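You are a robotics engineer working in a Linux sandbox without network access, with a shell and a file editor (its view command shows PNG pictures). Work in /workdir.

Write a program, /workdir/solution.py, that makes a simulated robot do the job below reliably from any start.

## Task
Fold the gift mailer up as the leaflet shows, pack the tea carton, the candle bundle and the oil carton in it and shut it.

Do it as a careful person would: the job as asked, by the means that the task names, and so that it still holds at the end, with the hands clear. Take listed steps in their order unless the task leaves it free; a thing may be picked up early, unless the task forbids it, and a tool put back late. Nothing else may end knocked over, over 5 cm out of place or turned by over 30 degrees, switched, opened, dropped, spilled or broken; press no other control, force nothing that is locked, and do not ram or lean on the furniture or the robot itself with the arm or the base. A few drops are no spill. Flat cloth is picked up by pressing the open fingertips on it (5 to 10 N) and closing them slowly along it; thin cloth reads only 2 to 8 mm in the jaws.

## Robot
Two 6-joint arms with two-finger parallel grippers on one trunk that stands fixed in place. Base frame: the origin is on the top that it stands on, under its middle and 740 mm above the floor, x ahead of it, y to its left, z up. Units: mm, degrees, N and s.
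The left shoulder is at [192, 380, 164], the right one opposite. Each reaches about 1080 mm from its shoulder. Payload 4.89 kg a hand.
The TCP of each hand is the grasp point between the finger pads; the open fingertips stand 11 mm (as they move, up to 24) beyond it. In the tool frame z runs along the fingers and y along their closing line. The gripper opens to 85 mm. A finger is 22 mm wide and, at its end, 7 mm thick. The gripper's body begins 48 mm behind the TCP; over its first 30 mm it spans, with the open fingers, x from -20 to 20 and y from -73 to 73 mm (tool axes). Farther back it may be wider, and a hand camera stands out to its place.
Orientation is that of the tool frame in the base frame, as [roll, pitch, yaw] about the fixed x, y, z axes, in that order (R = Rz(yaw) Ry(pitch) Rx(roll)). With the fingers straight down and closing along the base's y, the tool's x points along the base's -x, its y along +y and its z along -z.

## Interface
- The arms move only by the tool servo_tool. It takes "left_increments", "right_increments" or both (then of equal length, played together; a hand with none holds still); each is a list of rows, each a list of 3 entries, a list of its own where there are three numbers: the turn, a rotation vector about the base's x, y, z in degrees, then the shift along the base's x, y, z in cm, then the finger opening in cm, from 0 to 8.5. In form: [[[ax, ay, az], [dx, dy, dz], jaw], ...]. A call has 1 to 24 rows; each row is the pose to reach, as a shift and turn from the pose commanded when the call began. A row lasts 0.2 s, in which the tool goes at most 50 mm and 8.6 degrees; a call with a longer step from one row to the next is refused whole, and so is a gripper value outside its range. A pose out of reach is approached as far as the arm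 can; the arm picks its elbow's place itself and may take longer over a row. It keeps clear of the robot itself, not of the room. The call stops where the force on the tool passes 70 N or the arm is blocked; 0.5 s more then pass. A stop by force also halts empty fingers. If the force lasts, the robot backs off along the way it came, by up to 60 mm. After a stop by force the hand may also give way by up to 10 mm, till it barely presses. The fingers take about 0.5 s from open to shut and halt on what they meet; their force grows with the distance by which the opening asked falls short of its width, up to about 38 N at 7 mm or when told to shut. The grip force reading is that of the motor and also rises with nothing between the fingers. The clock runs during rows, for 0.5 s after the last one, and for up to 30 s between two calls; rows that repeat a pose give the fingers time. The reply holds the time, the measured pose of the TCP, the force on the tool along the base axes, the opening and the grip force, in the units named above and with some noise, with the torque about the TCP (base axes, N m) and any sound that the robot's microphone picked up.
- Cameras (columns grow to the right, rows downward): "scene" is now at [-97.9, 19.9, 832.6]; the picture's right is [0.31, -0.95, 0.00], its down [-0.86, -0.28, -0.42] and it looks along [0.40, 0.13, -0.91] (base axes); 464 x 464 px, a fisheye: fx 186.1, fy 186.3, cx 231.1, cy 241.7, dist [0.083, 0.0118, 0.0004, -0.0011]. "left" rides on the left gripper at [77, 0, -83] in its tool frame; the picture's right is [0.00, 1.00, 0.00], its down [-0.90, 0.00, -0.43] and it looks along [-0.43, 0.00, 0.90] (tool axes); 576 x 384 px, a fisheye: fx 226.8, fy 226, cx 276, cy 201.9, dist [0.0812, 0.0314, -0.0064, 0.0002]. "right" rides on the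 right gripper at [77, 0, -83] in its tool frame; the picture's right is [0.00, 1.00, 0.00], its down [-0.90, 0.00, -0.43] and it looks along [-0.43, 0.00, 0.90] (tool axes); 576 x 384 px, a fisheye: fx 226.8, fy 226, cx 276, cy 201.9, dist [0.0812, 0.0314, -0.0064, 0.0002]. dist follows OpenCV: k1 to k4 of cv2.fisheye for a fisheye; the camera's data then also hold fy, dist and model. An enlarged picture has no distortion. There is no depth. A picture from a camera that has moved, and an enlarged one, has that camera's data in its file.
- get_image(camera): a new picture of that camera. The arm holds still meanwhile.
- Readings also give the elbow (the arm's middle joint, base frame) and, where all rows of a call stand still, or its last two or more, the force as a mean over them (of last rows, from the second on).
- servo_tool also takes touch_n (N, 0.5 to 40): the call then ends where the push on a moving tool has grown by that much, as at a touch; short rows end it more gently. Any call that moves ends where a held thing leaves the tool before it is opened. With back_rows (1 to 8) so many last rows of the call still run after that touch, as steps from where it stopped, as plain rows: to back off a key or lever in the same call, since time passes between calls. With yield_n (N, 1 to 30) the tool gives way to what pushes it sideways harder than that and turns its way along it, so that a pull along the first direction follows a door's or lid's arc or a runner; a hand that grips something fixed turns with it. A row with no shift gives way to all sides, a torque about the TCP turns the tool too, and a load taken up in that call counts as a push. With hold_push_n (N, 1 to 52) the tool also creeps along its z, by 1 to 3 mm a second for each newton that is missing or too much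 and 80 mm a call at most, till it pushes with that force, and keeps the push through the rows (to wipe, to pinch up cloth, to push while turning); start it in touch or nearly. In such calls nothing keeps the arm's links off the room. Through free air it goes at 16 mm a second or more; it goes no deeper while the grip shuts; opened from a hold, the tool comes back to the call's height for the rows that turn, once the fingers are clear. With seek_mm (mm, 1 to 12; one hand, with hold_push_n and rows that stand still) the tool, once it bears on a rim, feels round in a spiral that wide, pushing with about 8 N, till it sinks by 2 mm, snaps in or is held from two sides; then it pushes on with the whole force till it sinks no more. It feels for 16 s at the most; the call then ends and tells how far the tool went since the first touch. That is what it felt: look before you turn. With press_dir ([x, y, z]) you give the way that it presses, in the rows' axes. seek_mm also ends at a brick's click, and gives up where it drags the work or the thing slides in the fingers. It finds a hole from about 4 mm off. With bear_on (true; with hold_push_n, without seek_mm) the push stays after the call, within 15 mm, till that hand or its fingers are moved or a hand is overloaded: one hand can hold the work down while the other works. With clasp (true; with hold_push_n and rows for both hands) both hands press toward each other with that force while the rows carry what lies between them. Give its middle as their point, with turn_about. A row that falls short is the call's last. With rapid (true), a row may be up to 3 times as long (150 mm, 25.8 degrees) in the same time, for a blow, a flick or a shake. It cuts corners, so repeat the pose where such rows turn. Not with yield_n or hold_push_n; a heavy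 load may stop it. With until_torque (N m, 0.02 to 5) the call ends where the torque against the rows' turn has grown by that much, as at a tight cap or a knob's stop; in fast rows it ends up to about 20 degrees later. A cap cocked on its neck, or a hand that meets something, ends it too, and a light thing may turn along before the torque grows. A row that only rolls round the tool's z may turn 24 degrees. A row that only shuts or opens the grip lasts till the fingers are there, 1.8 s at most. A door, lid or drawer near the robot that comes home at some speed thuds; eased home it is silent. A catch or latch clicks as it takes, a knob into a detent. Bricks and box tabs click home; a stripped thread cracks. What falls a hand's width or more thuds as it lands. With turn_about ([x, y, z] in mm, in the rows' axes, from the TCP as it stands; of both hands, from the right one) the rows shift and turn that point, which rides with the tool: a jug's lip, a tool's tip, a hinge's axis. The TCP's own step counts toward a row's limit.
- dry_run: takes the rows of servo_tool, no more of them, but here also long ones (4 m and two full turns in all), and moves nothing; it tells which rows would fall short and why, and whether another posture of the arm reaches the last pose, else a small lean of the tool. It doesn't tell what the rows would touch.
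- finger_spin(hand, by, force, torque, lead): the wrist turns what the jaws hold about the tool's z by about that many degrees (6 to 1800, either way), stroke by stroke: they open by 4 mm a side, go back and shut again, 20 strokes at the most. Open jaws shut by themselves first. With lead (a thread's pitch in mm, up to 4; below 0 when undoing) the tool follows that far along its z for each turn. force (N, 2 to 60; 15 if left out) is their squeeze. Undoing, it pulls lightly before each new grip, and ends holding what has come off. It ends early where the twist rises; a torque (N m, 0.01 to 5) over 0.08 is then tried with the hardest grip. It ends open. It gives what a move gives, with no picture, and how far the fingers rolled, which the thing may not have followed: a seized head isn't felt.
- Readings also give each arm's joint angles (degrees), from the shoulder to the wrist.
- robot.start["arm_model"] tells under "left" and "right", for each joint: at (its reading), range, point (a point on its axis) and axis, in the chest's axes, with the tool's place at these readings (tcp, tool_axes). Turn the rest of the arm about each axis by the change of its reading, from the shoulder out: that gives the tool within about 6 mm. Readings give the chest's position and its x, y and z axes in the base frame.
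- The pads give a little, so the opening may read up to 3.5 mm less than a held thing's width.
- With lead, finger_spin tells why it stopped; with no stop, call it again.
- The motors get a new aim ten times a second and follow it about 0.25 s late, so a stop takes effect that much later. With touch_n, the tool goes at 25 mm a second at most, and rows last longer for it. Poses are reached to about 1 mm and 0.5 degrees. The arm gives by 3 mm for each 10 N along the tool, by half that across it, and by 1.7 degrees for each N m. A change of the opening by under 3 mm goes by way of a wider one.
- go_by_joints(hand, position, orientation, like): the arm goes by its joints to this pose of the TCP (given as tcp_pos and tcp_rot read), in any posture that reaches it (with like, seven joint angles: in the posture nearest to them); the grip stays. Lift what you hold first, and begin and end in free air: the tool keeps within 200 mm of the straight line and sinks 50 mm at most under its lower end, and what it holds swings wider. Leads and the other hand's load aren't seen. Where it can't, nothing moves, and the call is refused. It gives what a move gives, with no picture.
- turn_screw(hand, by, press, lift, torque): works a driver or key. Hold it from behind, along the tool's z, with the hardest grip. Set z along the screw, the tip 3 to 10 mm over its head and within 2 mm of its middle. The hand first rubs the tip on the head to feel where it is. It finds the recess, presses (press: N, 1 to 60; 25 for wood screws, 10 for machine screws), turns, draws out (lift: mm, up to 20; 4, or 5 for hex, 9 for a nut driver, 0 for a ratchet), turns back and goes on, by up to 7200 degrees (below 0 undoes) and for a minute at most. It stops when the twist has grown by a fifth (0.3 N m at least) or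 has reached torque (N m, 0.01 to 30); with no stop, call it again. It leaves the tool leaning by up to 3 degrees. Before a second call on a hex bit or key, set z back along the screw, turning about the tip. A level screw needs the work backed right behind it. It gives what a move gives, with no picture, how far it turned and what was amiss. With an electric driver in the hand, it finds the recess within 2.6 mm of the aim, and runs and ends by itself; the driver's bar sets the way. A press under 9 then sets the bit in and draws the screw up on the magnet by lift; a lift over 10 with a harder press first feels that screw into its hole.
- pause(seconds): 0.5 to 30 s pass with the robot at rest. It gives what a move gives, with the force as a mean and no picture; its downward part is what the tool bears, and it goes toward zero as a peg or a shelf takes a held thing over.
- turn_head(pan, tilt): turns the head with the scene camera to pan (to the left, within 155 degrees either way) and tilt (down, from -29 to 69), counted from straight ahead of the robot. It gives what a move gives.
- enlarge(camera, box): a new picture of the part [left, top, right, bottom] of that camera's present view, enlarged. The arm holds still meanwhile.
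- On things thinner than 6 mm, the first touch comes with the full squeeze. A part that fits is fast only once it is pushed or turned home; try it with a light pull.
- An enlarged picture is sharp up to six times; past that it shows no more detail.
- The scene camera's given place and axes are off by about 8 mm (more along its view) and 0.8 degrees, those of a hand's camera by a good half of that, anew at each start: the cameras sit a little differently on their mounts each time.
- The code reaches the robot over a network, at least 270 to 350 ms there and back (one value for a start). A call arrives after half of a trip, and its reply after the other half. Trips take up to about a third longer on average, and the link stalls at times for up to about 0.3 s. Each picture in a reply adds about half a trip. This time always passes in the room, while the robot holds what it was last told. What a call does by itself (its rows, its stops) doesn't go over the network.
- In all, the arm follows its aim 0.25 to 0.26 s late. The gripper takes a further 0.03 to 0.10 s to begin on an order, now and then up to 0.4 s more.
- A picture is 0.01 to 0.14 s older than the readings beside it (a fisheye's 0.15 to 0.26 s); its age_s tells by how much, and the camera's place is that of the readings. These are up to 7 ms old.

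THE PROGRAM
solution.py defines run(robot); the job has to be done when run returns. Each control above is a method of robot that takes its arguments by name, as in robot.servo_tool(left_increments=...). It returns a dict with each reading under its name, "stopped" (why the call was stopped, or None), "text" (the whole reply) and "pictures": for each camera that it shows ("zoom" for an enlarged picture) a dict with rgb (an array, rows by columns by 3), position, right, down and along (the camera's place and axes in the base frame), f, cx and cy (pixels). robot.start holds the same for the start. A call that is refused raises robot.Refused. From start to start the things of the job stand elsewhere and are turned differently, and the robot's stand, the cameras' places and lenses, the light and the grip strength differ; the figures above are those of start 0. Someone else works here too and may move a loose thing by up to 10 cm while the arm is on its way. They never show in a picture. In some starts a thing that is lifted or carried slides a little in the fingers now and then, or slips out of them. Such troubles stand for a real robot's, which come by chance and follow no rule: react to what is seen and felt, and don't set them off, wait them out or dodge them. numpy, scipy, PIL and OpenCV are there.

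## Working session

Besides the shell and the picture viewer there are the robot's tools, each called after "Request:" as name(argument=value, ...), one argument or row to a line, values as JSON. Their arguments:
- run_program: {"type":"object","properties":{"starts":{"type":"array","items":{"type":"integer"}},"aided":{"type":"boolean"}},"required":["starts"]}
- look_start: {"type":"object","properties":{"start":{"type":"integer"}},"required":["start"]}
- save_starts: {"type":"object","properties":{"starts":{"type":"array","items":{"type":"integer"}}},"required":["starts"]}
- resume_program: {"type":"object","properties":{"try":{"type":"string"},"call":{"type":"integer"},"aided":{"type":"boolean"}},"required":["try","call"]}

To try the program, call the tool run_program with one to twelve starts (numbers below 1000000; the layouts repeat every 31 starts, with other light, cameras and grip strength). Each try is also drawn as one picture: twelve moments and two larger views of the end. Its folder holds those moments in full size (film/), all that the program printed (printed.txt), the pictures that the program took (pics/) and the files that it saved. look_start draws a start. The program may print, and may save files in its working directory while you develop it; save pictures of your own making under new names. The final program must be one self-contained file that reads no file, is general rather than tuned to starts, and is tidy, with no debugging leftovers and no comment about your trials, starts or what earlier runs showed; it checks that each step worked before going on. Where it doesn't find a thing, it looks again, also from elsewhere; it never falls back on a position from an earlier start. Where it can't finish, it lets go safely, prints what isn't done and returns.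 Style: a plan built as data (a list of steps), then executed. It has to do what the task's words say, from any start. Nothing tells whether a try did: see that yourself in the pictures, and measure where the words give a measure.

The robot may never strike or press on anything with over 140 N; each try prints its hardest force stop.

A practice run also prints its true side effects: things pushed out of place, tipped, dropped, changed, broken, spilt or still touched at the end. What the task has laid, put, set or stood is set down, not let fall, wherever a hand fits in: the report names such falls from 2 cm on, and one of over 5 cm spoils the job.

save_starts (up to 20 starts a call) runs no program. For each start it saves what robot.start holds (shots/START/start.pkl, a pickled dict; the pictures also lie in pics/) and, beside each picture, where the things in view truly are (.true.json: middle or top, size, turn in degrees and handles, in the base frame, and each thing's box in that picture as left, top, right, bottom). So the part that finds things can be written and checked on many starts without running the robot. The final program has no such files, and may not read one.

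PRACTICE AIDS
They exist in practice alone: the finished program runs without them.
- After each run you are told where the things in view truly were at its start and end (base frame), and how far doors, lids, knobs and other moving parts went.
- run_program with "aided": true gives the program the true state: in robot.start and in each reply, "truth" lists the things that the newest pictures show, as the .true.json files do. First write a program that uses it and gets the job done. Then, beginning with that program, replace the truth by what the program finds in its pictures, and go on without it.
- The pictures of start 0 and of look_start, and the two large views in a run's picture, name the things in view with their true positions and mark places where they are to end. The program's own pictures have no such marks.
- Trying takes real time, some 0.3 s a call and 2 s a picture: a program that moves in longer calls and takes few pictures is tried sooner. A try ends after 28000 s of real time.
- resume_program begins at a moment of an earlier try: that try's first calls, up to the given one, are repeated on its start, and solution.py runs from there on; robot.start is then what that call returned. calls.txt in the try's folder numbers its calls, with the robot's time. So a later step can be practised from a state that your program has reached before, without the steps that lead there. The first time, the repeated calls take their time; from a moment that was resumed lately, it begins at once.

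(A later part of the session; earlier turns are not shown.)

```bash
cd /workdir; ls; wc -l dev/*.py; cat mk.sh; cat dev/lib1.py
```

```text
__pycache__
dev
lay.py
mk.sh
mm.sh
mock.py
p.sh
pics
runs
sheet.py
shots
snap_003.json
snap_004.json
snap_019.json
snap_022.json
snap_025.json
snap_029.json
snap_032.json
snap_033.json
snap_035.json
snap_036.json
snap_039.json
snap_042.json
snap_045.json
snap_048.json
snap_051.json
snap_054.json
solution.py
start0
   26 dev/cam.py
   14 dev/e1.py
   13 dev/e2.py
   17 dev/e3.py
   72 dev/e4.py
   19 dev/e5.py
   24 dev/e6.py
   17 dev/e7.py
   16 dev/e8.py
   30 dev/geo.py
   96 dev/kin.py
   89 dev/lib0.py
  117 dev/lib1.py
   50 dev/lidops.py
  123 dev/ops.py
   18 dev/ops0.py
   28 dev/scan1.py
   18 dev/scan2.py
  170 dev/startops.py
   12 dev/tops.py
   10 dev/tops2.py
  979 total
#!/bin/bash
cat "$@" > /workdir/solution.py; python3 -m py_compile /workdir/solution.py
import numpy as np, json, math, re
from scipy.spatial.transform import Rotation as Rot
HANDS=('left','right')
def vec(*a): return np.array(a,float)
def unit(v): v=np.asarray(v,float); return v/np.linalg.norm(v)
def rot(axis,deg): return Rot.from_rotvec(unit(axis)*np.radians(deg)).as_matrix()
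def cos(a): return math.cos(math.radians(a))
def sin(a): return math.sin(math.radians(a))
def hdg(a): return vec(cos(a),sin(a),0)
X,Y,Z=np.eye(3)
def aim(cam,lean=0,to=0):
    """tool pointing down, its camera toward the heading cam, then leaned so that the wrist goes toward the heading to"""
    x=hdg(cam); return rot(hdg(to+90),lean)@np.column_stack([x,np.cross(-Z,x),-Z])
def tiplen(g): return float(np.interp(g,[0,10,20,30,45,60,72,85],[23.9,24.1,24.0,23.4,21.7,19.0,15.7,11]))
def split(h,p,R):
    """tilt (rotation vector) and camera heading, unwrapped away from the wrist's end stop"""
    ax=np.cross(-Z,R[:,2]); n=np.linalg.norm(ax); t=ax/max(n,1e-9)*math.degrees(math.atan2(n,-R[2,2]))
    x=Rot.from_rotvec(-t,degrees=True).apply(R[:,0]); side=1 if h=='left' else -1
    w=p-R[:,2]*266-vec(60,420*side,0); stop=math.degrees(math.atan2(w[1],w[0])+side*math.asin(min(1,134/math.hypot(w[0],w[1]))))
    return t,stop+(math.degrees(math.atan2(x[1],x[0]))-stop)%360
class Rig:
    def __init__(s,robot):
        s.robot=robot; s.r=robot.start; s.p={}; s.R={}; s.g={}; s.T={}; s.n=0; s.keep=False
        for h in HANDS: s.sync(h); s.g[h]=min(85.,max(0.,s.r[h+'_finger_gap']))
        s.note(s.r)
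    def note(s,r):
        s.n+=1
        for t in r.get('truth') or []: s.T[t['name'].replace('gift mailer ','')]=dict(t,n=s.n)
    def meas(s,h): return np.array(s.r[h+'_tcp_pos'],float),Rot.from_euler('xyz',s.r[h+'_tcp_rot'],degrees=True).as_matrix()
    def sync(s,h): s.p[h],s.R[h]=s.meas(h)
    def force(s,h): return np.array(s.r[h+'_wrist_force'])
    def play(s,paths,**opt):
        n=max(len(v) for v in paths.values())
        for a in range(0,n,24):
            args={}; last={}; s.done=a
            for h,path in paths.items():
                seg=[path[min(i,len(path)-1)] for i in range(a,min(n,a+24))]
                args[h+'_increments']=[[[round(float(x),3) for x in Rot.from_matrix(R@s.R[h].T).as_rotvec(degrees=True)],[round(float(x),3) for x in (p-s.p[h])/10],round(float(g)/10,3)] for p,R,g in seg]
                last[h]=seg[-1]
            s.r=s.robot.servo_tool(**args,**opt); s.note(s.r)
            for h in paths: s.p[h],s.R[h],s.g[h]=last[h]
            for k,v in s.r.items():
                if 'out of reach' in k: print('SHORT',k,v)
            if s.r['stopped']:
                print('STOP',s.r['stopped'][:150])
                for h in paths: s.sync(h)
                if 'passed its limit' in s.r['stopped']: s.log('stop'); raise Abort('force')
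                return s.r['stopped']
        for h in paths:
            if 'hold_push_n' in opt: s.p[h]=s.meas(h)[0]
            elif np.linalg.norm(s.force(h))<1.2: s.sync(h)
    def here(s,h): return (s.p[h]+s.R[h][:,2]*tiplen(s.g[h]),s.R[h],s.g[h])
    def line(s,h,keys,step=45,turn=8):
        """keys: (point, R, gap); the point is the middle between the fingertips"""
        out=[]; p0,R0,g0=s.here(h); t0,c0=split(h,p0,R0)
        for k in keys:
            p,R,g=k[:3]; st=k[3] if len(k)>3 else step
            p=np.asarray(p,float); t1,c1=split(h,p,R)
            n=max(1,math.ceil(np.linalg.norm((p-R[:,2]*24)-(p0-R0[:,2]*24))/46),math.ceil(np.linalg.norm(p-p0)/st-1e-6),math.ceil(math.hypot(np.linalg.norm(t1-t0),c1-c0)/turn+abs(c1-c0)*np.linalg.norm(t1-t0)/2000-1e-6),math.ceil(abs(g-g0)/30))
            for i in range(1,n+1):
                f=i/n; Ri=Rot.from_rotvec(t0+(t1-t0)*f,degrees=True).as_matrix()@aim(c0+(c1-c0)*f); gi=g0+(g-g0)*f
                out.append((p0+(p-p0)*f-Ri[:,2]*tiplen(gi),Ri,gi))
            p0,R0,g0,t0,c0=p,R,g,t1,c1
        return out
    def go(s,h,*keys,step=45,turn=8,**opt):
        rows=s.line(h,keys,step,turn)
        while True:
            why=s.play({h:rows},**opt)
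            if not why or 'left the tool' not in why or s.keep: return why
            k=s.done+int(re.search(r'row (\d+)',why).group(1))-1
            rows=rows[k:]; s.g[h]=s.r[h+'_finger_gap']
            p,Rr,gap=rows[0]; rows=s.line(h,[(p+Rr[:,2]*tiplen(gap),Rr,gap)])+rows[1:]
            if len(rows)<=1: return None
    def both(s,l,r,step=45,turn=8,**opt): return s.play({'left':s.line('left',l,step,turn),'right':s.line('right',r,step,turn)},**opt)
    def by(s,h,d,n=1,**opt):
        p,R,g=s.here(h); return s.go(h,*[(p+d*(i+1)/n,R,g) for i in range(n)],**opt)
    def press(s,h,F,d=-Z,bear=False,n=4,move=0*Z):
        opt=dict(hold_push_n=F,press_dir=[float(x) for x in d])
        if bear: opt['bear_on']=True
        return s.by(h,move,n,**opt)
    def tip(s,h):
        p,R=s.meas(h); return p+R[:,2]*tiplen(min(85,max(0,s.r[h+'_finger_gap'])))
    def pic(s,c):
        r=s.robot.get_image(camera=c); s.note(r); return r['pictures'][c]
    def zoom(s,c,box):
        r=s.robot.enlarge(camera=c,box=box); s.note(r); return r['pictures']['zoom']
    def box(s):
        t=s.T['gift mailer']; yaw=t['yaw']
        P=[(s.T[n]['pivot'],q) for n,q in ()]
        return Frame(t['centre'][:2],yaw)
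    def log(s,tag,B=None):
        o=f"[{s.n-1}] {tag} t={s.r['clock']}"
        for k in HANDS:
            t=s.tip(k); f=s.force(k)
            if B: t=B.inv(t); f=f@B.R
            o+=f" {k[0].upper()}:{','.join('%.1f'%x for x in t)} F({','.join('%.1f'%x for x in f)}) g{s.r[k+'_finger_gap']:.0f}"
        m=s.T['gift mailer']
        ab=lambda n:''.join(w[0] for w in n.replace('wing','Wing G').split()).upper()
        o+=f" | {m['centre'][0]:.0f},{m['centre'][1]:.0f},{m['centre'][2]:.0f} y{m['yaw']:.0f} t{m['tilt']} "+' '.join(f"{ab(n)}={t['now']:.0f}" for n,t in sorted(s.T.items()) if 'now' in t and t['n']==s.n and abs(t['now'])>0.5)
        txt=s.r['text']
        for w in ('click','thud','crack'):
            if w in txt: o+=' <<'+w+'>>'
        print(o)
class Frame:
    def __init__(s,c,yaw): s.c=vec(c[0],c[1],0); s.yaw=yaw; s.R=rot(Z,yaw)
    def __call__(s,*p): return s.c+s.R@np.array(p if len(p)==3 else p[0],float)
    def inv(s,p): return (p-s.c)@s.R
    def key(s,p,R,g=0,*a): return (s(p),s.R@R,g)+a
    def d(s,*v): return s.R@vec(*v)
def edge(p,n,R,gap=0):
    """middle of the fingertips when their edge or corner foremost along n lies at p"""
    off=np.zeros(3)
    for ax,w in ((R[:,1],7+gap/2),(R[:,0],11)):
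        if abs(ax@n)>0.02: off-=np.sign(ax@n)*w*ax
    return np.asarray(p,float)+off
def drop(R,gap=0):
    x,y,z=np.abs(R[2]); return 11*x+(3.5+gap/2)*y+3.5*(math.hypot(y,z)-z)
```

```bash
cd /workdir; cat dev/ops.py
```

```text
L,R='left','right'
class Abort(Exception): pass
def hold(g,h,B,p,cam,lean,to,F=40,via=(),then=None):
    Rh=aim(cam,lean,to); ph=vec(p[0],p[1],3+drop(Rh))
    keys=[B.key(ph+(0,0,120),Rh),B.key(ph+(0,0,22),Rh),B.key(ph+(0,0,4),Rh,0,12)]
    if then:
        Rh=aim(cam,*then[2:]); ph=vec(then[0],then[1],3+drop(Rh)); keys.append(B.key(ph+(0,0,4),Rh))
    g.go(h,*via,*keys)
    g.press(h,F,bear=True,n=4); g.log('hold',B)
    if abs(g.tip(h)[2]-ph[2])>4.5: raise Abort('hold')
def let_go(g,h,up=120):
    p,Rr,gap=g.here(h); g.go(h,(p+Z*20,Rr,gap,10),(p+Z*up,Rr,gap))
def crease(g,h,B,E,o,cam,Lf,top=48,F=9,via=()):
    """friction lift of the flat flap's edge E (box frame), o = outward heading, Lf = radius of the edge's path"""
    O=hdg(o); V=aim(cam); P=vec(E[0],E[1],0)+O*12
    g.go(h,*via,B.key(P+Z*110,V),B.key(P+Z*22,V),B.key(P+Z*5,V,0,12))
    g.go(h,B.key(P+Z*2.0,V,0,4))
    g.press(h,3,n=6); g.log('table',B)
    d=(B.inv(g.tip(h))-P)@O+5+F/2.6
    for i in range(5):
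        g.press(h,3,n=max(2,int(d/2)),move=B.d(*-O)*d); g.log('edge',B)
        f=g.force(h)@B.d(*O)
        if f>F-2.5: break
        d=min(4,(F-f)/2.2)
    c0=B.inv(g.here(h)[0])
    C=lambda t:c0+Z*Lf*sin(t)-O*Lf*(1-cos(t))
    g.go(h,*[B.key(C(t),V,0) for t in np.linspace(0,top,int(top/2.4)+1)[1:]],hold_push_n=F,press_dir=B.d(*(-O*cos(top/2)-Z*sin(top/2))).tolist()); g.log('lifted',B)
    g.go(h,B.key(C(top)+O*20+Z*8,V,0,8),B.key(c0+O*25+Z*35,V)); g.log('let go',B)
def on_panel(B,H,o,cam,t,r,a,step=12):
    O=hdg(o); n=-O*sin(t)+Z*cos(t); Ra=aim(cam,a,o)
    return B.key(edge(H+(O*cos(t)+Z*sin(t))*r-n*1.5,-O+Z*0.5 if t<=90 else n,Ra),Ra,0,step)
def at(B,o,cam,side,d,z,a,step=12,gap=0):
    """leading corner of the inner finger d outward along the heading o, z high, tool leaning outward by a"""
    O=hdg(o); Ra=aim(cam,a,o)
    return B.key(edge(O*d+hdg(o+90)*side+Z*z,-O+Z*0.5,Ra,gap),Ra,gap,step)
def front_wall(g,B):
    hold(g,L,B,(25,35),45,22,45,via=[((480,500,260),aim(180),0)])
    o=-90; cam=180; u=-25
    crease(g,R,B,(u,-128),o,cam,67)
    H=vec(u,-61.5,1.5)
    g.go(R,at(B,o,cam,u,140,30,40),at(B,o,cam,u,135,13,40),at(B,o,cam,u,116,13,40)); g.log('under',B)
    for t,r,a in ((35,54,40),(70,52,40),(90,50,35),(110,48,25),(130,48,15),(150,48,10)):
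        g.go(R,on_panel(B,H,o,cam,t,r,a)); g.log(f'push{t}',B)
    g.go(R,*[on_panel(B,H,o,cam,t,48,15) for t in (130,110,90,70)]); g.log('back',B)
    g.by(R,B.d(0,-20,60),2); g.log('off',B)
def pause(g,t): g.r=g.robot.pause(seconds=t); g.note(g.r)
def carry(g,h,B,G,cam=0,wall=80,turn=0):
    """pinch the front wall, slide the mailer from B to G"""
    V=aim(cam); v=-61.5-45*cos(wall); u=35*(1 if cam==0 else -1)
    g.go(h,B.key((u,v,130),V,45),B.key((u,v,90),V,45),B.key((u,v,36),V,45,25))
    g.go(h,B.key((u,-61.5,36),V,12,5),B.key((u,-61.5,36),V,0),B.key((u,-61.5,36),V,0),B.key((u,-61.5,36),V,0)); g.log('pinched',B)
    dy=(G.yaw-B.yaw+180-turn)%360-180+turn; n=max(1,int(abs(dy)/20))
    g.go(h,*[Frame(B.c+(G.c-B.c)*i/n,B.yaw+dy*i/n).key((u,-61.5,36),V,0,25) for i in range(1,n+1)],turn=6); g.log('carried',G)
    g.go(h,G.key((u,-63,36),V,12),G.key((u,v,36),V,45,4),G.key((u,v,40),V,45),G.key((u,v,130),V,45)); g.log('released',G)
def overfold(g,h,B,o,cam,side,lean,r,target,dwell=5):
    O=hdg(o); H=O*61.5+hdg(o+90)*side+Z*1.5; t=target
    g.go(h,*[on_panel(B,H,o,cam,a,r,lean) for a in (100,115,130)],*[on_panel(B,H,o,cam,a,r,lean,2.5) for a in (140,150,t+3)])
    want=on_panel(B,H,o,cam,target,r,lean)[0]; n=B.d(*(-O*sin(target)+Z*cos(target)))
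    for i in range(4):
        short=(want-g.tip(h))@n; g.log(f'over short {short:.1f}',B)
        if short<1 or np.linalg.norm(g.force(h))>35: break
        g.by(h,n*min(5,short*1.3),4)
    pause(g,dwell); g.log('dwell',B)
    g.go(h,*[on_panel(B,H,o,cam,a,r,lean) for a in (140,120,100,85)])
def back_wall(g,B):
    hold(g,L,B,(-35,-28),-90,18,180,then=(-35,-37,22,-135))
    o=90; cam=0; u=-20
    P=lambda t,r,a=45,st=25:at(B,o,cam,u,61.5+r*cos(t),1.5+r*sin(t),a,st)
    g.go(R,at(B,o,cam,u,345,120,45,45),at(B,o,cam,u,335,-30,45,30),at(B,o,cam,u,283,-30,45),*[P(t,222+t*0.15) for t in range(0,101,10)]); g.log('arc',B)
    g.go(R,*[P(t,237,45,40) for t in (90,75,60,45)],P(38,280,45,40),at(B,o,cam,u,280,20,50,40),*[at(B,o,cam,u,d,z,50,st) for d,z,st in ((170,20,40),(135,26,15),(110,38,15),(85,50,15),(63,54,15))]); g.log('in',B)
    overfold(g,R,B,o,cam,u,48,53,161)
    g.go(R,at(B,o,cam,u,120,35,50),at(B,o,cam,u,200,35,50,30),B.key((230,190,50),aim(cam,40,45),0),B.key((230,120,110),aim(cam,25,0),0)); g.log('off',B)
def ear(g,h,B,su,sv,top=156,dwell=5):
    """su: side of the box, sv: -1 front, +1 back"""
    o=90-90*su; H=vec(94*su,61.5*sv,0)
    def pose(t):
        f=np.clip((60-t)/100,0,1); return aim(o+25*f*su,26+8*f,o+25*f*su) if sv>0 else aim(o+su*(min(t,130)-90),11 if 10<t<80 else 15,o+su*(min(t,130)-90))
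    def K(t,z,off=0,r=45,st=12):
        d=vec(su*cos(t),-sv*sin(t),0); n=vec(-su*sin(t),-sv*cos(t),0); Ra=pose(t)
        p=edge(H+d*r-n*(1.5+off),n,Ra); p[2]=z+drop(Ra)
        return B.key(p,Ra,0,st)
    way=[K(0,70,0,100,45),K(-28,12,0,82,30),K(-42,8,3,73,20),K(-42,7,7,50)] if sv>0 else [K(-35,85,14,45,45),K(-35,7,12,45,30)]
    g.go(h,B.key((165*su,30 if sv>0 else 0,100),pose(90),0),*way); g.log('behind',B)
    g.go(h,*[K(t,z) for t,z in ((-30,7),(-15,7),(0,7),(15,9),(30,13),(50,17),(70,19))]); g.log('ear70',B)
    g.go(h,*[K(t,z) for t,z in ((90,19),(110,18),(130,17),(top,16))]); g.log('ear',B)
    pause(g,dwell); g.log('dwell',B)
    g.go(h,*[K(t,z) for t,z in ((140,12),(120,8),(100,6),(80,6))],B.key((135*su,15*sv,45),pose(90),0),B.key((160*su,25 if sv>0 else 0,100),pose(90),0)); g.log('off',B)
def square(g,h,B,su):
    V=aim(90-90*su)
    g.go(h,B.key((175*su,0,110),aim(90-135*su,15,90-90*su)))
    for v in (-34,30):
        g.go(h,B.key((96*su,v,90),V),B.key((96*su,v,72),V,0,10),B.key((96*su,v,65.5),V,0,3)); g.press(h,6,n=5); g.log('squared',B)
        g.go(h,B.key((96*su,v,90),V,0,15))
    g.go(h,B.key((175*su,0,110),aim(90-135*su,15,90-90*su)))
def side_up(g,h,B,su,first=False):
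    o=90-90*su; cam=-90; O=hdg(o)
    crease(g,h,B,(238.3*su,0),o,aim(cam),68,top=66)
    def Q(d,z,a,skew,st=20):
        Ra=aim(cam+skew*su*1.3,a,o+skew*su*1.3); return B.key(edge(O*d+Z*z,-O+Z*0.5,Ra),Ra,0,st)
    P=lambda t,r,a=40,st=20:Q(98.5+r*cos(t),1.5+r*sin(t),a,28*np.clip((90-t)/50,0,1),st)
    g.go(h,Q(252,40,40,28),Q(246,11,40,28,15),Q(232,12,40,28,6),P(11,126,40,8),P(18,120,40,12)); g.log('under',B)
    for ts in ((25,35,45),(55,65,75,85,95,105,112)):
        g.go(h,*[P(t,117+t*0.03) for t in ts]); g.log(f'arc{ts[-1]}',B)
    g.go(h,*[P(t,120,40,40) for t in (90,75,60,45)],Q(200,50,50,28,30)); g.log('out',B)
    if first: square(g,h,B,su)
    g.go(h,Q(200,50,50,28,40),Q(185,18,50,28,30))
    g.go(h,Q(150,22,50,28),Q(125,36,48,22,15),Q(110,48,42,10,15),Q(99,58,35,0,15)); g.log('wall up',B)
def side_roll(g,h,B,su):
    o=90-90*su; cam=-90; O=hdg(o)
    def S(f,r,a,out,st=8):
        d=lambda t:O*cos(t)+Z*sin(t)
        c=O*97+Z*69.5+d(min(165,f-15))*7+d(f)*r+d(f-90)*5.5
        gap=min(75,max(0,(out-c@O)/cos(a)-3.5)); y=d(-a)
        return B.key(c+y*(gap/2+3.5),aim(cam,a,o),gap,st)
    g.go(h,at(B,o,cam,0,98,80,35,8),*[S(*k) for k in ((120,12,32,110),(135,12,30,112),(150,13,28,112),(165,15,27,110),(180,17,27,106),(195,20,27,103))]); g.log('roll195',B)
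    g.go(h,*[S(*k) for k in ((210,26,24,102),(225,32,16,101),(240,40,8,101),(255,45,3,101))]); g.log('roll255',B)
    V=aim(cam,28,-90); c=O*95+Y*20+Z*26
    g.go(h,B.key(O*93+Z*26,aim(cam),15),B.key(c,V,14),B.key(c,V,8.5),B.key(c,V,8.5)); g.log('light',B)
    for F in (20,25,35,45):
        g.press(h,F,n=6); g.log(f'press{F}',B)
        if 'click' in g.r['text']: print(g.r['heard']); break
    p=g.here(h)[0]
    g.go(h,(p+Z*4,B.R@V,30),(p+Z*4,B.R@V,30),(p+Z*90,B.R@V,30)); g.log('open',B)
```

```bash
cd /workdir; cat dev/startops.py
```

```text
SIDE={L:1,R:-1}
def base(h): return vec(60,420*SIDE[h],0)
def other(h): return R if h==L else L
def wrap(a): return (a+180)%360-180
def heading(d): return math.degrees(math.atan2(d[1],d[0]))
def park_key(h): return (vec(350,790*SIDE[h],300),aim(180),0)
def swing(g,h,p,Ra,gap=0,z=300):
    """keys that lead round the arm's own base at a safe height"""
    p0,R0,g0=g.here(h); p=np.asarray(p); n=max(1,int(np.linalg.norm((p-p0)[:2])/100+1)); keys=[]
    t0,c0=split(h,p0,R0); t1,c1=split(h,p,Ra)
    w0,w1=[((q-M[:,2]*266)-base(h))[:2] for q,M in ((p0,R0),(p,Ra))]
    if p0[2]<110: keys.append((vec(p0[0],p0[1],110),R0,g0))
    for i in range(n+1):
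        f=i/n; Ri=Rot.from_rotvec(t0+(t1-t0)*f,degrees=True).as_matrix()@aim(c0+(c1-c0)*f)
        w=hdg(heading(w0)*(1-f)+heading(w1)*f)*max(350,np.linalg.norm(w0+(w1-w0)*f))
        keys.append(((base(h)+w+Ri[:,2]*266)*(1,1,0)+Z*max(z,p0[2]+(p[2]-p0[2])*f),Ri,gap if i else g0))
    return keys+[(p,Ra,gap)]
def park(g,*hands,z=300):
    todo={h:g.line(h,swing(g,h,*park_key(h),z=z)) for h in hands if np.linalg.norm(g.here(h)[0]-park_key(h)[0])>30}
    if todo: g.play(todo)
def between(B,G,f): return Frame(B.c+(G.c-B.c)*f,B.yaw+wrap(G.yaw-B.yaw)*f)
def settle(g,h,z):
    """bring the fingertips to the height z by the reading"""
    g.by(h,Z*(z-g.tip(h)[2]),2)
def crease(g,h,B,E,o,V,Lf,top=48,F=9,via=()):
    """friction lift of the flat flap's edge E (box frame), o = outward heading, Lf = radius of the edge's path"""
    O=hdg(o); P=vec(E[0],E[1],drop(V))+O*15; out=B.d(*O)
    g.go(h,*via,B.key(P+Z*110,V),B.key(P+Z*22,V),B.key(P+Z*5,V,0,12),B.key(P+Z*2.0,V,0,4))
    g.press(h,3,n=6); g.log('table',B)
    d=(B.inv(g.tip(h))-P)@O+8+F/2.6
    for i in range(5):
        g.press(h,3,n=max(2,int(d/2)),move=-out*d); g.log('edge',B)
        f=g.force(h)@out
        if f>F-2.5: break
        d=min(4,(F-f)/2.2)
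    c0=B.inv(g.here(h)[0])
    C=lambda t:c0+Z*Lf*sin(t)-O*Lf*(1-cos(t))
    g.go(h,*[B.key(C(t),V,0) for t in np.linspace(0,top,int(top/2.4)+1)[1:]],hold_push_n=F,press_dir=B.d(*(-O*cos(top/2)-Z*sin(top/2))).tolist()); g.log('lifted',B)
    leave_edge(g,h,B,o)
def leave_edge(g,h,B,o):
    p,V,_=g.here(h); out=B.d(*hdg(o)); g.go(h,(p+out*20+Z*8,V,0,8),((p+out*55)*(1,1,0)+Z*45,V,0)); g.log('let go',B)

# poses are rows (x, y, yaw); points of the blank are complex numbers u + iv
def world(S,q): return (S[...,0]+1j*S[...,1])[...,None]+np.exp(1j*np.radians(S[...,2]))[...,None]*np.asarray(q)
def room(h,w,near=255,far=760):
    """mm to spare with the wrist over the points w"""
    b=60+420j*SIDE[h]; d=abs(w-b); f=np.clip(((0-b)*np.conj(w-b)).real/d**2,0,1)
    return np.minimum.reduce([d-near,far-d,abs(w-150+400j*SIDE[h])-200,abs(w)-155,abs(b+(w-b)*f)-75,w.real+70,425-w.real]).min(-1)
def front_room(S,avoid):
    strip=world(S,[u+v for u in (-152,-76,0,76,152) for v in (-128j,-61j,0)])
    return np.minimum.reduce([room(R,world(S,[-30-140j,-30-61j]),300,770),abs(world(S,[150+50j,70-61j])-60-420j).min(-1)-265,390-world(S,[-30-128j])[...,0].real,
        abs(world(S,[-107-135j,-107-61j])).min(-1)-110,abs(strip).min(-1)-75,abs(strip-60-420j).min(-1)-105,S[...,0]-130,370-S[...,0],S[...,1]+40,(45-abs(wrap(S[...,2]-10)))*3,clear(world(S,[-150j]),avoid)-50])
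def clear(w,avoid):
    m=np.full(w.shape[:-1],500.)
    for x0,x1,y0,y1 in avoid:
        dx=np.maximum(x0-w.real,w.real-x1); dy=np.maximum(y0-w.imag,w.imag-y1)
        m=np.minimum(m,np.where((dx>0)&(dy>0),np.hypot(dx,dy),np.maximum(dx,dy)).min(-1))
    return m
HALF=[152-127j,242-56j,242+56j,147+200j,82+311j]
CORNERS=np.array(HALF+[-np.conj(q) for q in HALF]+[-128j,311j])
EDGES=[(30-128j,90),(70-128j,90),(110-127j,90),(205-56j,90),(205+56j,270),(152-92j,180),(238+0j,180),(152+92j,180),(137+171j,147),(146+200j,180),(82+288j,180),(117+229j,245),(20+311j,270),(60+311j,270)]
EDGES+=[(-np.conj(q),180-a) for q,a in EDGES]
CENTRE,SPREAD=61j,155
def pushed(S,q,a,s):
    """poses after the edge point q has been pushed s mm along the heading a"""
    n=np.exp(1j*np.radians(a)); k=(np.conj(q-CENTRE)*n).imag/SPREAD**2; pole=CENTRE+1j*n/k
    turn=np.sign(k)*np.asarray(s)/abs(q-pole); c=world(S,pole*(1-np.exp(1j*turn)))
    return np.stack([c.real,c.imag,S[...,2:]+np.degrees(turn)],-1)
def plan_push(B,avoid):
    S=np.array([[B.c[0],B.c[1],B.yaw]]); first=np.zeros((1,3),int); steps=np.arange(0,321,32.)
    cost=np.zeros(1); least=min(10,clear(world(S,CORNERS),avoid)[0]-5); best=(1e9,)
    for depth in range(5):
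        new=[]
        for k,(q,a) in enumerate(EDGES):
            P=pushed(S,q,a,steps); n=np.exp(1j*np.radians(P[...,2:]+a)); w=world(P,[q])-10*n
            free=np.minimum.reduce([(clear(world(P,CORNERS),avoid)-least)*2,clear(w,avoid)-50,P[...,0]+20,370-world(P,[CENTRE])[...,0].real])
            m=np.array([np.minimum.accumulate(np.minimum(room(h,w,np.where((n*np.conj(w-60-420j*SIDE[h])).real>0,150,275)),free),1) for h in HANDS])
            i,j=np.nonzero(m.max(0)>0); i,j=i[j>0],j[j>0]
            new.append((P[i,j],first[i] if depth else np.c_[np.full(len(j),k),j,m.argmax(0)[i,j]],cost[i]+40+steps[j]/20+np.maximum(0,30-m.max(0)[i,j])*(1.5 if depth else 0.7)))
        S,first,cost=[np.concatenate(x) for x in zip(*new)]
        if not len(S): break
        short=np.maximum(0,30-front_room(S,avoid)); total=cost+1.5*short+np.maximum(0,short-25)*10; n=total.argmin()
        if total[n]<best[0]: best=(total[n],*first[n],depth+1,S[n].round())
        if best[0]<cost.min()+40: break
        o=np.argsort(cost+np.hypot(S[:,0]-250,S[:,1]-220)*0.3+short*0.5); o=o[np.sort(np.unique(np.round(S[o]/(25,25,12)),axis=0,return_index=True)[1])][:1200]
        S,first,cost=S[o],first[o],cost[o]
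    if len(best)==1: raise Abort('no push')
    print('plan',round(best[0]),*best[4:])
    return HANDS[best[3]],*EDGES[best[1]],steps[best[2]]
def push(g,B,h,q,a,s):
    P=[Frame(x[:2],x[2]) for x in pushed(np.array([B.c[0],B.c[1],B.yaw]),q,a,np.linspace(0,s,int(s/20)+1))]
    E=vec(q.real,q.imag,0); n=hdg(a); print('push',h,q,a,s,'to',P[-1].c.round(),round(P[-1].yaw))
    def ease(cam):
        c=[split(h,F(E),F.R@aim(cam))[1]-split(h,F(E),aim(heading(F(E)-base(h))+180+15*SIDE[h]))[1] for F in P]
        return min(45,180-np.abs(c).max())*4+min(60,min(np.linalg.norm(F(E+hdg(cam)*80)) for F in P)-120)
    cam=max((a,a+180),key=ease)
    def K(F,back,z,st=45):
        d=F(E)-base(h); Ra=aim(cam,np.clip((280-np.linalg.norm(d))/4,0,32),heading(d)-F.yaw)
        p=edge(E-n*back,n,Ra); p[2]=z+drop(Ra)
        return F.key(p,Ra,0,st)
    park(g,other(h))
    g.go(h,*swing(g,h,*K(B,16,110)[:2],0,130),K(B,16,22),K(B,16,6,12))
    if np.linalg.norm(g.tip(h)-K(B,16,6)[0])>5: raise Abort('no way')
    g.go(h,K(B,14,1.3,3)); g.log('low',B)
    for part in np.array_split(np.array(P),int(s/70)+1):
        if g.tip(h)[2]-drop(g.R[h])>2.5 and g.force(h)[2]>1.5: break
        why=g.go(h,*[K(F,0,1.3,5) for F in part],touch_n=6); g.log('pushed',part[-1])
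        if why: break
    p,Ra,_=g.here(h); g.go(h,(p-B.d(*n)*4+Z*8,Ra,0,6),(p+Z*110,Ra,0))
    return h
def raise_front(g,B):
    p=vec(45,25,0); u=-30; to=15; lean=27
    def V(out): return aim(180,out,-90)
    hold(g,L,B,p,45,lean,to,via=swing(g,L,B(p+Z*130),B.R@aim(45,lean,to),z=200))
    g.go(R,*swing(g,R,B(u,-170,130),B.R@V(0),z=200)); snap(g,'held')
    crease(g,R,B,(u,-128),-90,V(0),67)
    Q=lambda d,z,st=12:at(B,-90,180,u,d,z,40,st)
    g.go(R,Q(142,32,30),Q(135,10),Q(123,11,6),Q(117,22,6)); g.log('under',B)
    H=vec(u,-61.5,1.5); K=lambda t,st=12:on_panel(B,H,-90,180,t,np.interp(t,[35,110],[54,48]),np.interp(t,[70,90,110,130,150],[40,35,25,15,10]),st)
    g.go(R,K(35),K(70),K(90)); g.log('up',B)
    overfold(g,R,B,K,Y,150)
    g.by(R,B.d(-10,-25,110),3); g.log('off',B)
    let_go(g,L)
def project(p,P):
    d=np.asarray(P,float)-p['position']; x,y,z=d@p['right'],d@p['down'],d@p['along']
    if p.get('model')=='fisheye':
        r=np.hypot(x,y)+1e-9; t=np.arctan2(r,z); k=p['dist']; s=t*(1+k[0]*t**2+k[1]*t**4+k[2]*t**6+k[3]*t**8)/r
    else: s=1/np.maximum(z,1e-3)
    return np.stack([p['cx']+p['f']*x*s,p['cy']+p.get('fy',p['f'])*y*s],-1)
def record(g,tag):
    json.dump(dict(tag=tag,truth=[t for t in g.T.values() if t['n']==g.n],read={k:g.r[k] for k in g.r if 'tcp' in k or 'joint' in k}),open(f'snap_{g.n-1:03d}.json','w'),default=lambda a:np.asarray(a).tolist())
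def snap(g,tag,pts=None):
    if g.wide is None: g.pic('scene')
    B=g.box()
    if g.wide is not None:
        uv=project(g.wide,[B(q.real,q.imag,z) for q in (CORNERS if pts is None else pts) for z in (0,70)]); c=(uv.min(0)+uv.max(0))/2; r=(uv.max(0)-uv.min(0)).max()/2+8
        g.zoom('scene',[round(float(x)) for x in (*(c-r),*(c+r))]); record(g,tag)
    return g.box()
def overfold(g,h,B,K,inward,target,dwell=5):
    g.go(h,*[K(a) for a in (100,115,130)],*[K(a,2.5) for a in (140,150,target+3)])
    want=K(target)[0]; n=B.d(*(inward*sin(target)+Z*cos(target)))
    for i in range(4):
        short=(want-g.tip(h))@n; g.log(f'over short {short:.1f}',B)
        if short<1 or np.linalg.norm(g.force(h))>35: break
        g.by(h,n*min(5,short*1.3),4)
    pause(g,dwell); g.log('dwell',B)
    g.go(h,*[K(a) for a in (140,120,100,90)])
def carry(g,h,B,*way,u=-70,cam=180,wall=88):
    """pinch the front wall, slide the mailer from B by the frames way"""
    V=aim(cam); K=lambda F,z,gap,st=45:F.key((u,-62,z),V,gap,st)
    g.go(h,*swing(g,h,*K(B,130,45)[:2],45,200),K(B,90,45),K(B,36,45,25),K(B,36,12),K(B,36,0),K(B,36,0),K(B,36,0)); g.log('pinched',B)
    keys=[]
    for G in way:
        n=int(abs(wrap(G.yaw-B.yaw))/15)+1; keys+=[K(between(B,G,i/n),36,0,22) for i in range(1,n+1)]; B=G
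    g.keep=True; g.go(h,*keys,turn=5); g.keep=False; g.log('carried',B)
    g.go(h,K(B,36,12),K(B,36,45),K(B,40,45),K(B,160,45)); g.log('released',B)
def raise_back(g,B):
    g.go(L,*swing(g,L,B(35,300,200),B.R@aim(180),z=200))
    hold(g,R,B,(-20,-28),-90,0,-90,then=(-20,-37,16,-90),via=swing(g,R,B(-20,-28,160),B.R@aim(-90),z=200))
    k=np.clip((380-B.c[0])/90,0,1); o=90; cam=180; u=35*k
    snap(g,'held back'); crease(g,L,B,(u,311),o,aim(cam),62,top=66)
    def Q(d,z,a,skew,st=20):
        Ra=aim(cam-skew*k,a,o-skew*k); return B.key(edge(vec(u,d,z),-Y+Z*0.5,Ra),Ra,0,st)
    P=lambda t,r,a=42,st=25:Q(61.5+r*cos(t),1.5+r*sin(t),a,25*np.clip((100-t)/60,0,1),st)
    g.go(L,Q(325,40,40,25),Q(319,11,40,25,15),Q(305,12,40,25,6),P(7,238,42,8),P(13,231,42,12)); g.log('under',B)
    g.go(L,*[P(t,228+t*0.08) for t in range(20,101,10)]); g.log('arc',B)
    g.go(L,*[P(t,237,42,40) for t in (90,75,60,45)],P(38,280,45,40),Q(280,20,50,25,40),*[Q(d,z,50,sk,st) for d,z,sk,st in ((170,20,25,40),(135,26,25,15),(110,38,20,15),(85,50,10,15),(63,54,0,15))]); g.log('in',B)
    overfold(g,L,B,lambda t,st=12:on_panel(B,vec(u,61.5,1.5),o,cam,t,53,48,st),-Y,161)
    g.go(L,Q(120,35,50,15),Q(200,35,50,25,30),Q(290,120,30,25,45),B.key((u,300,300),aim(180))); g.log('off',B)
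    let_go(g,R)
```

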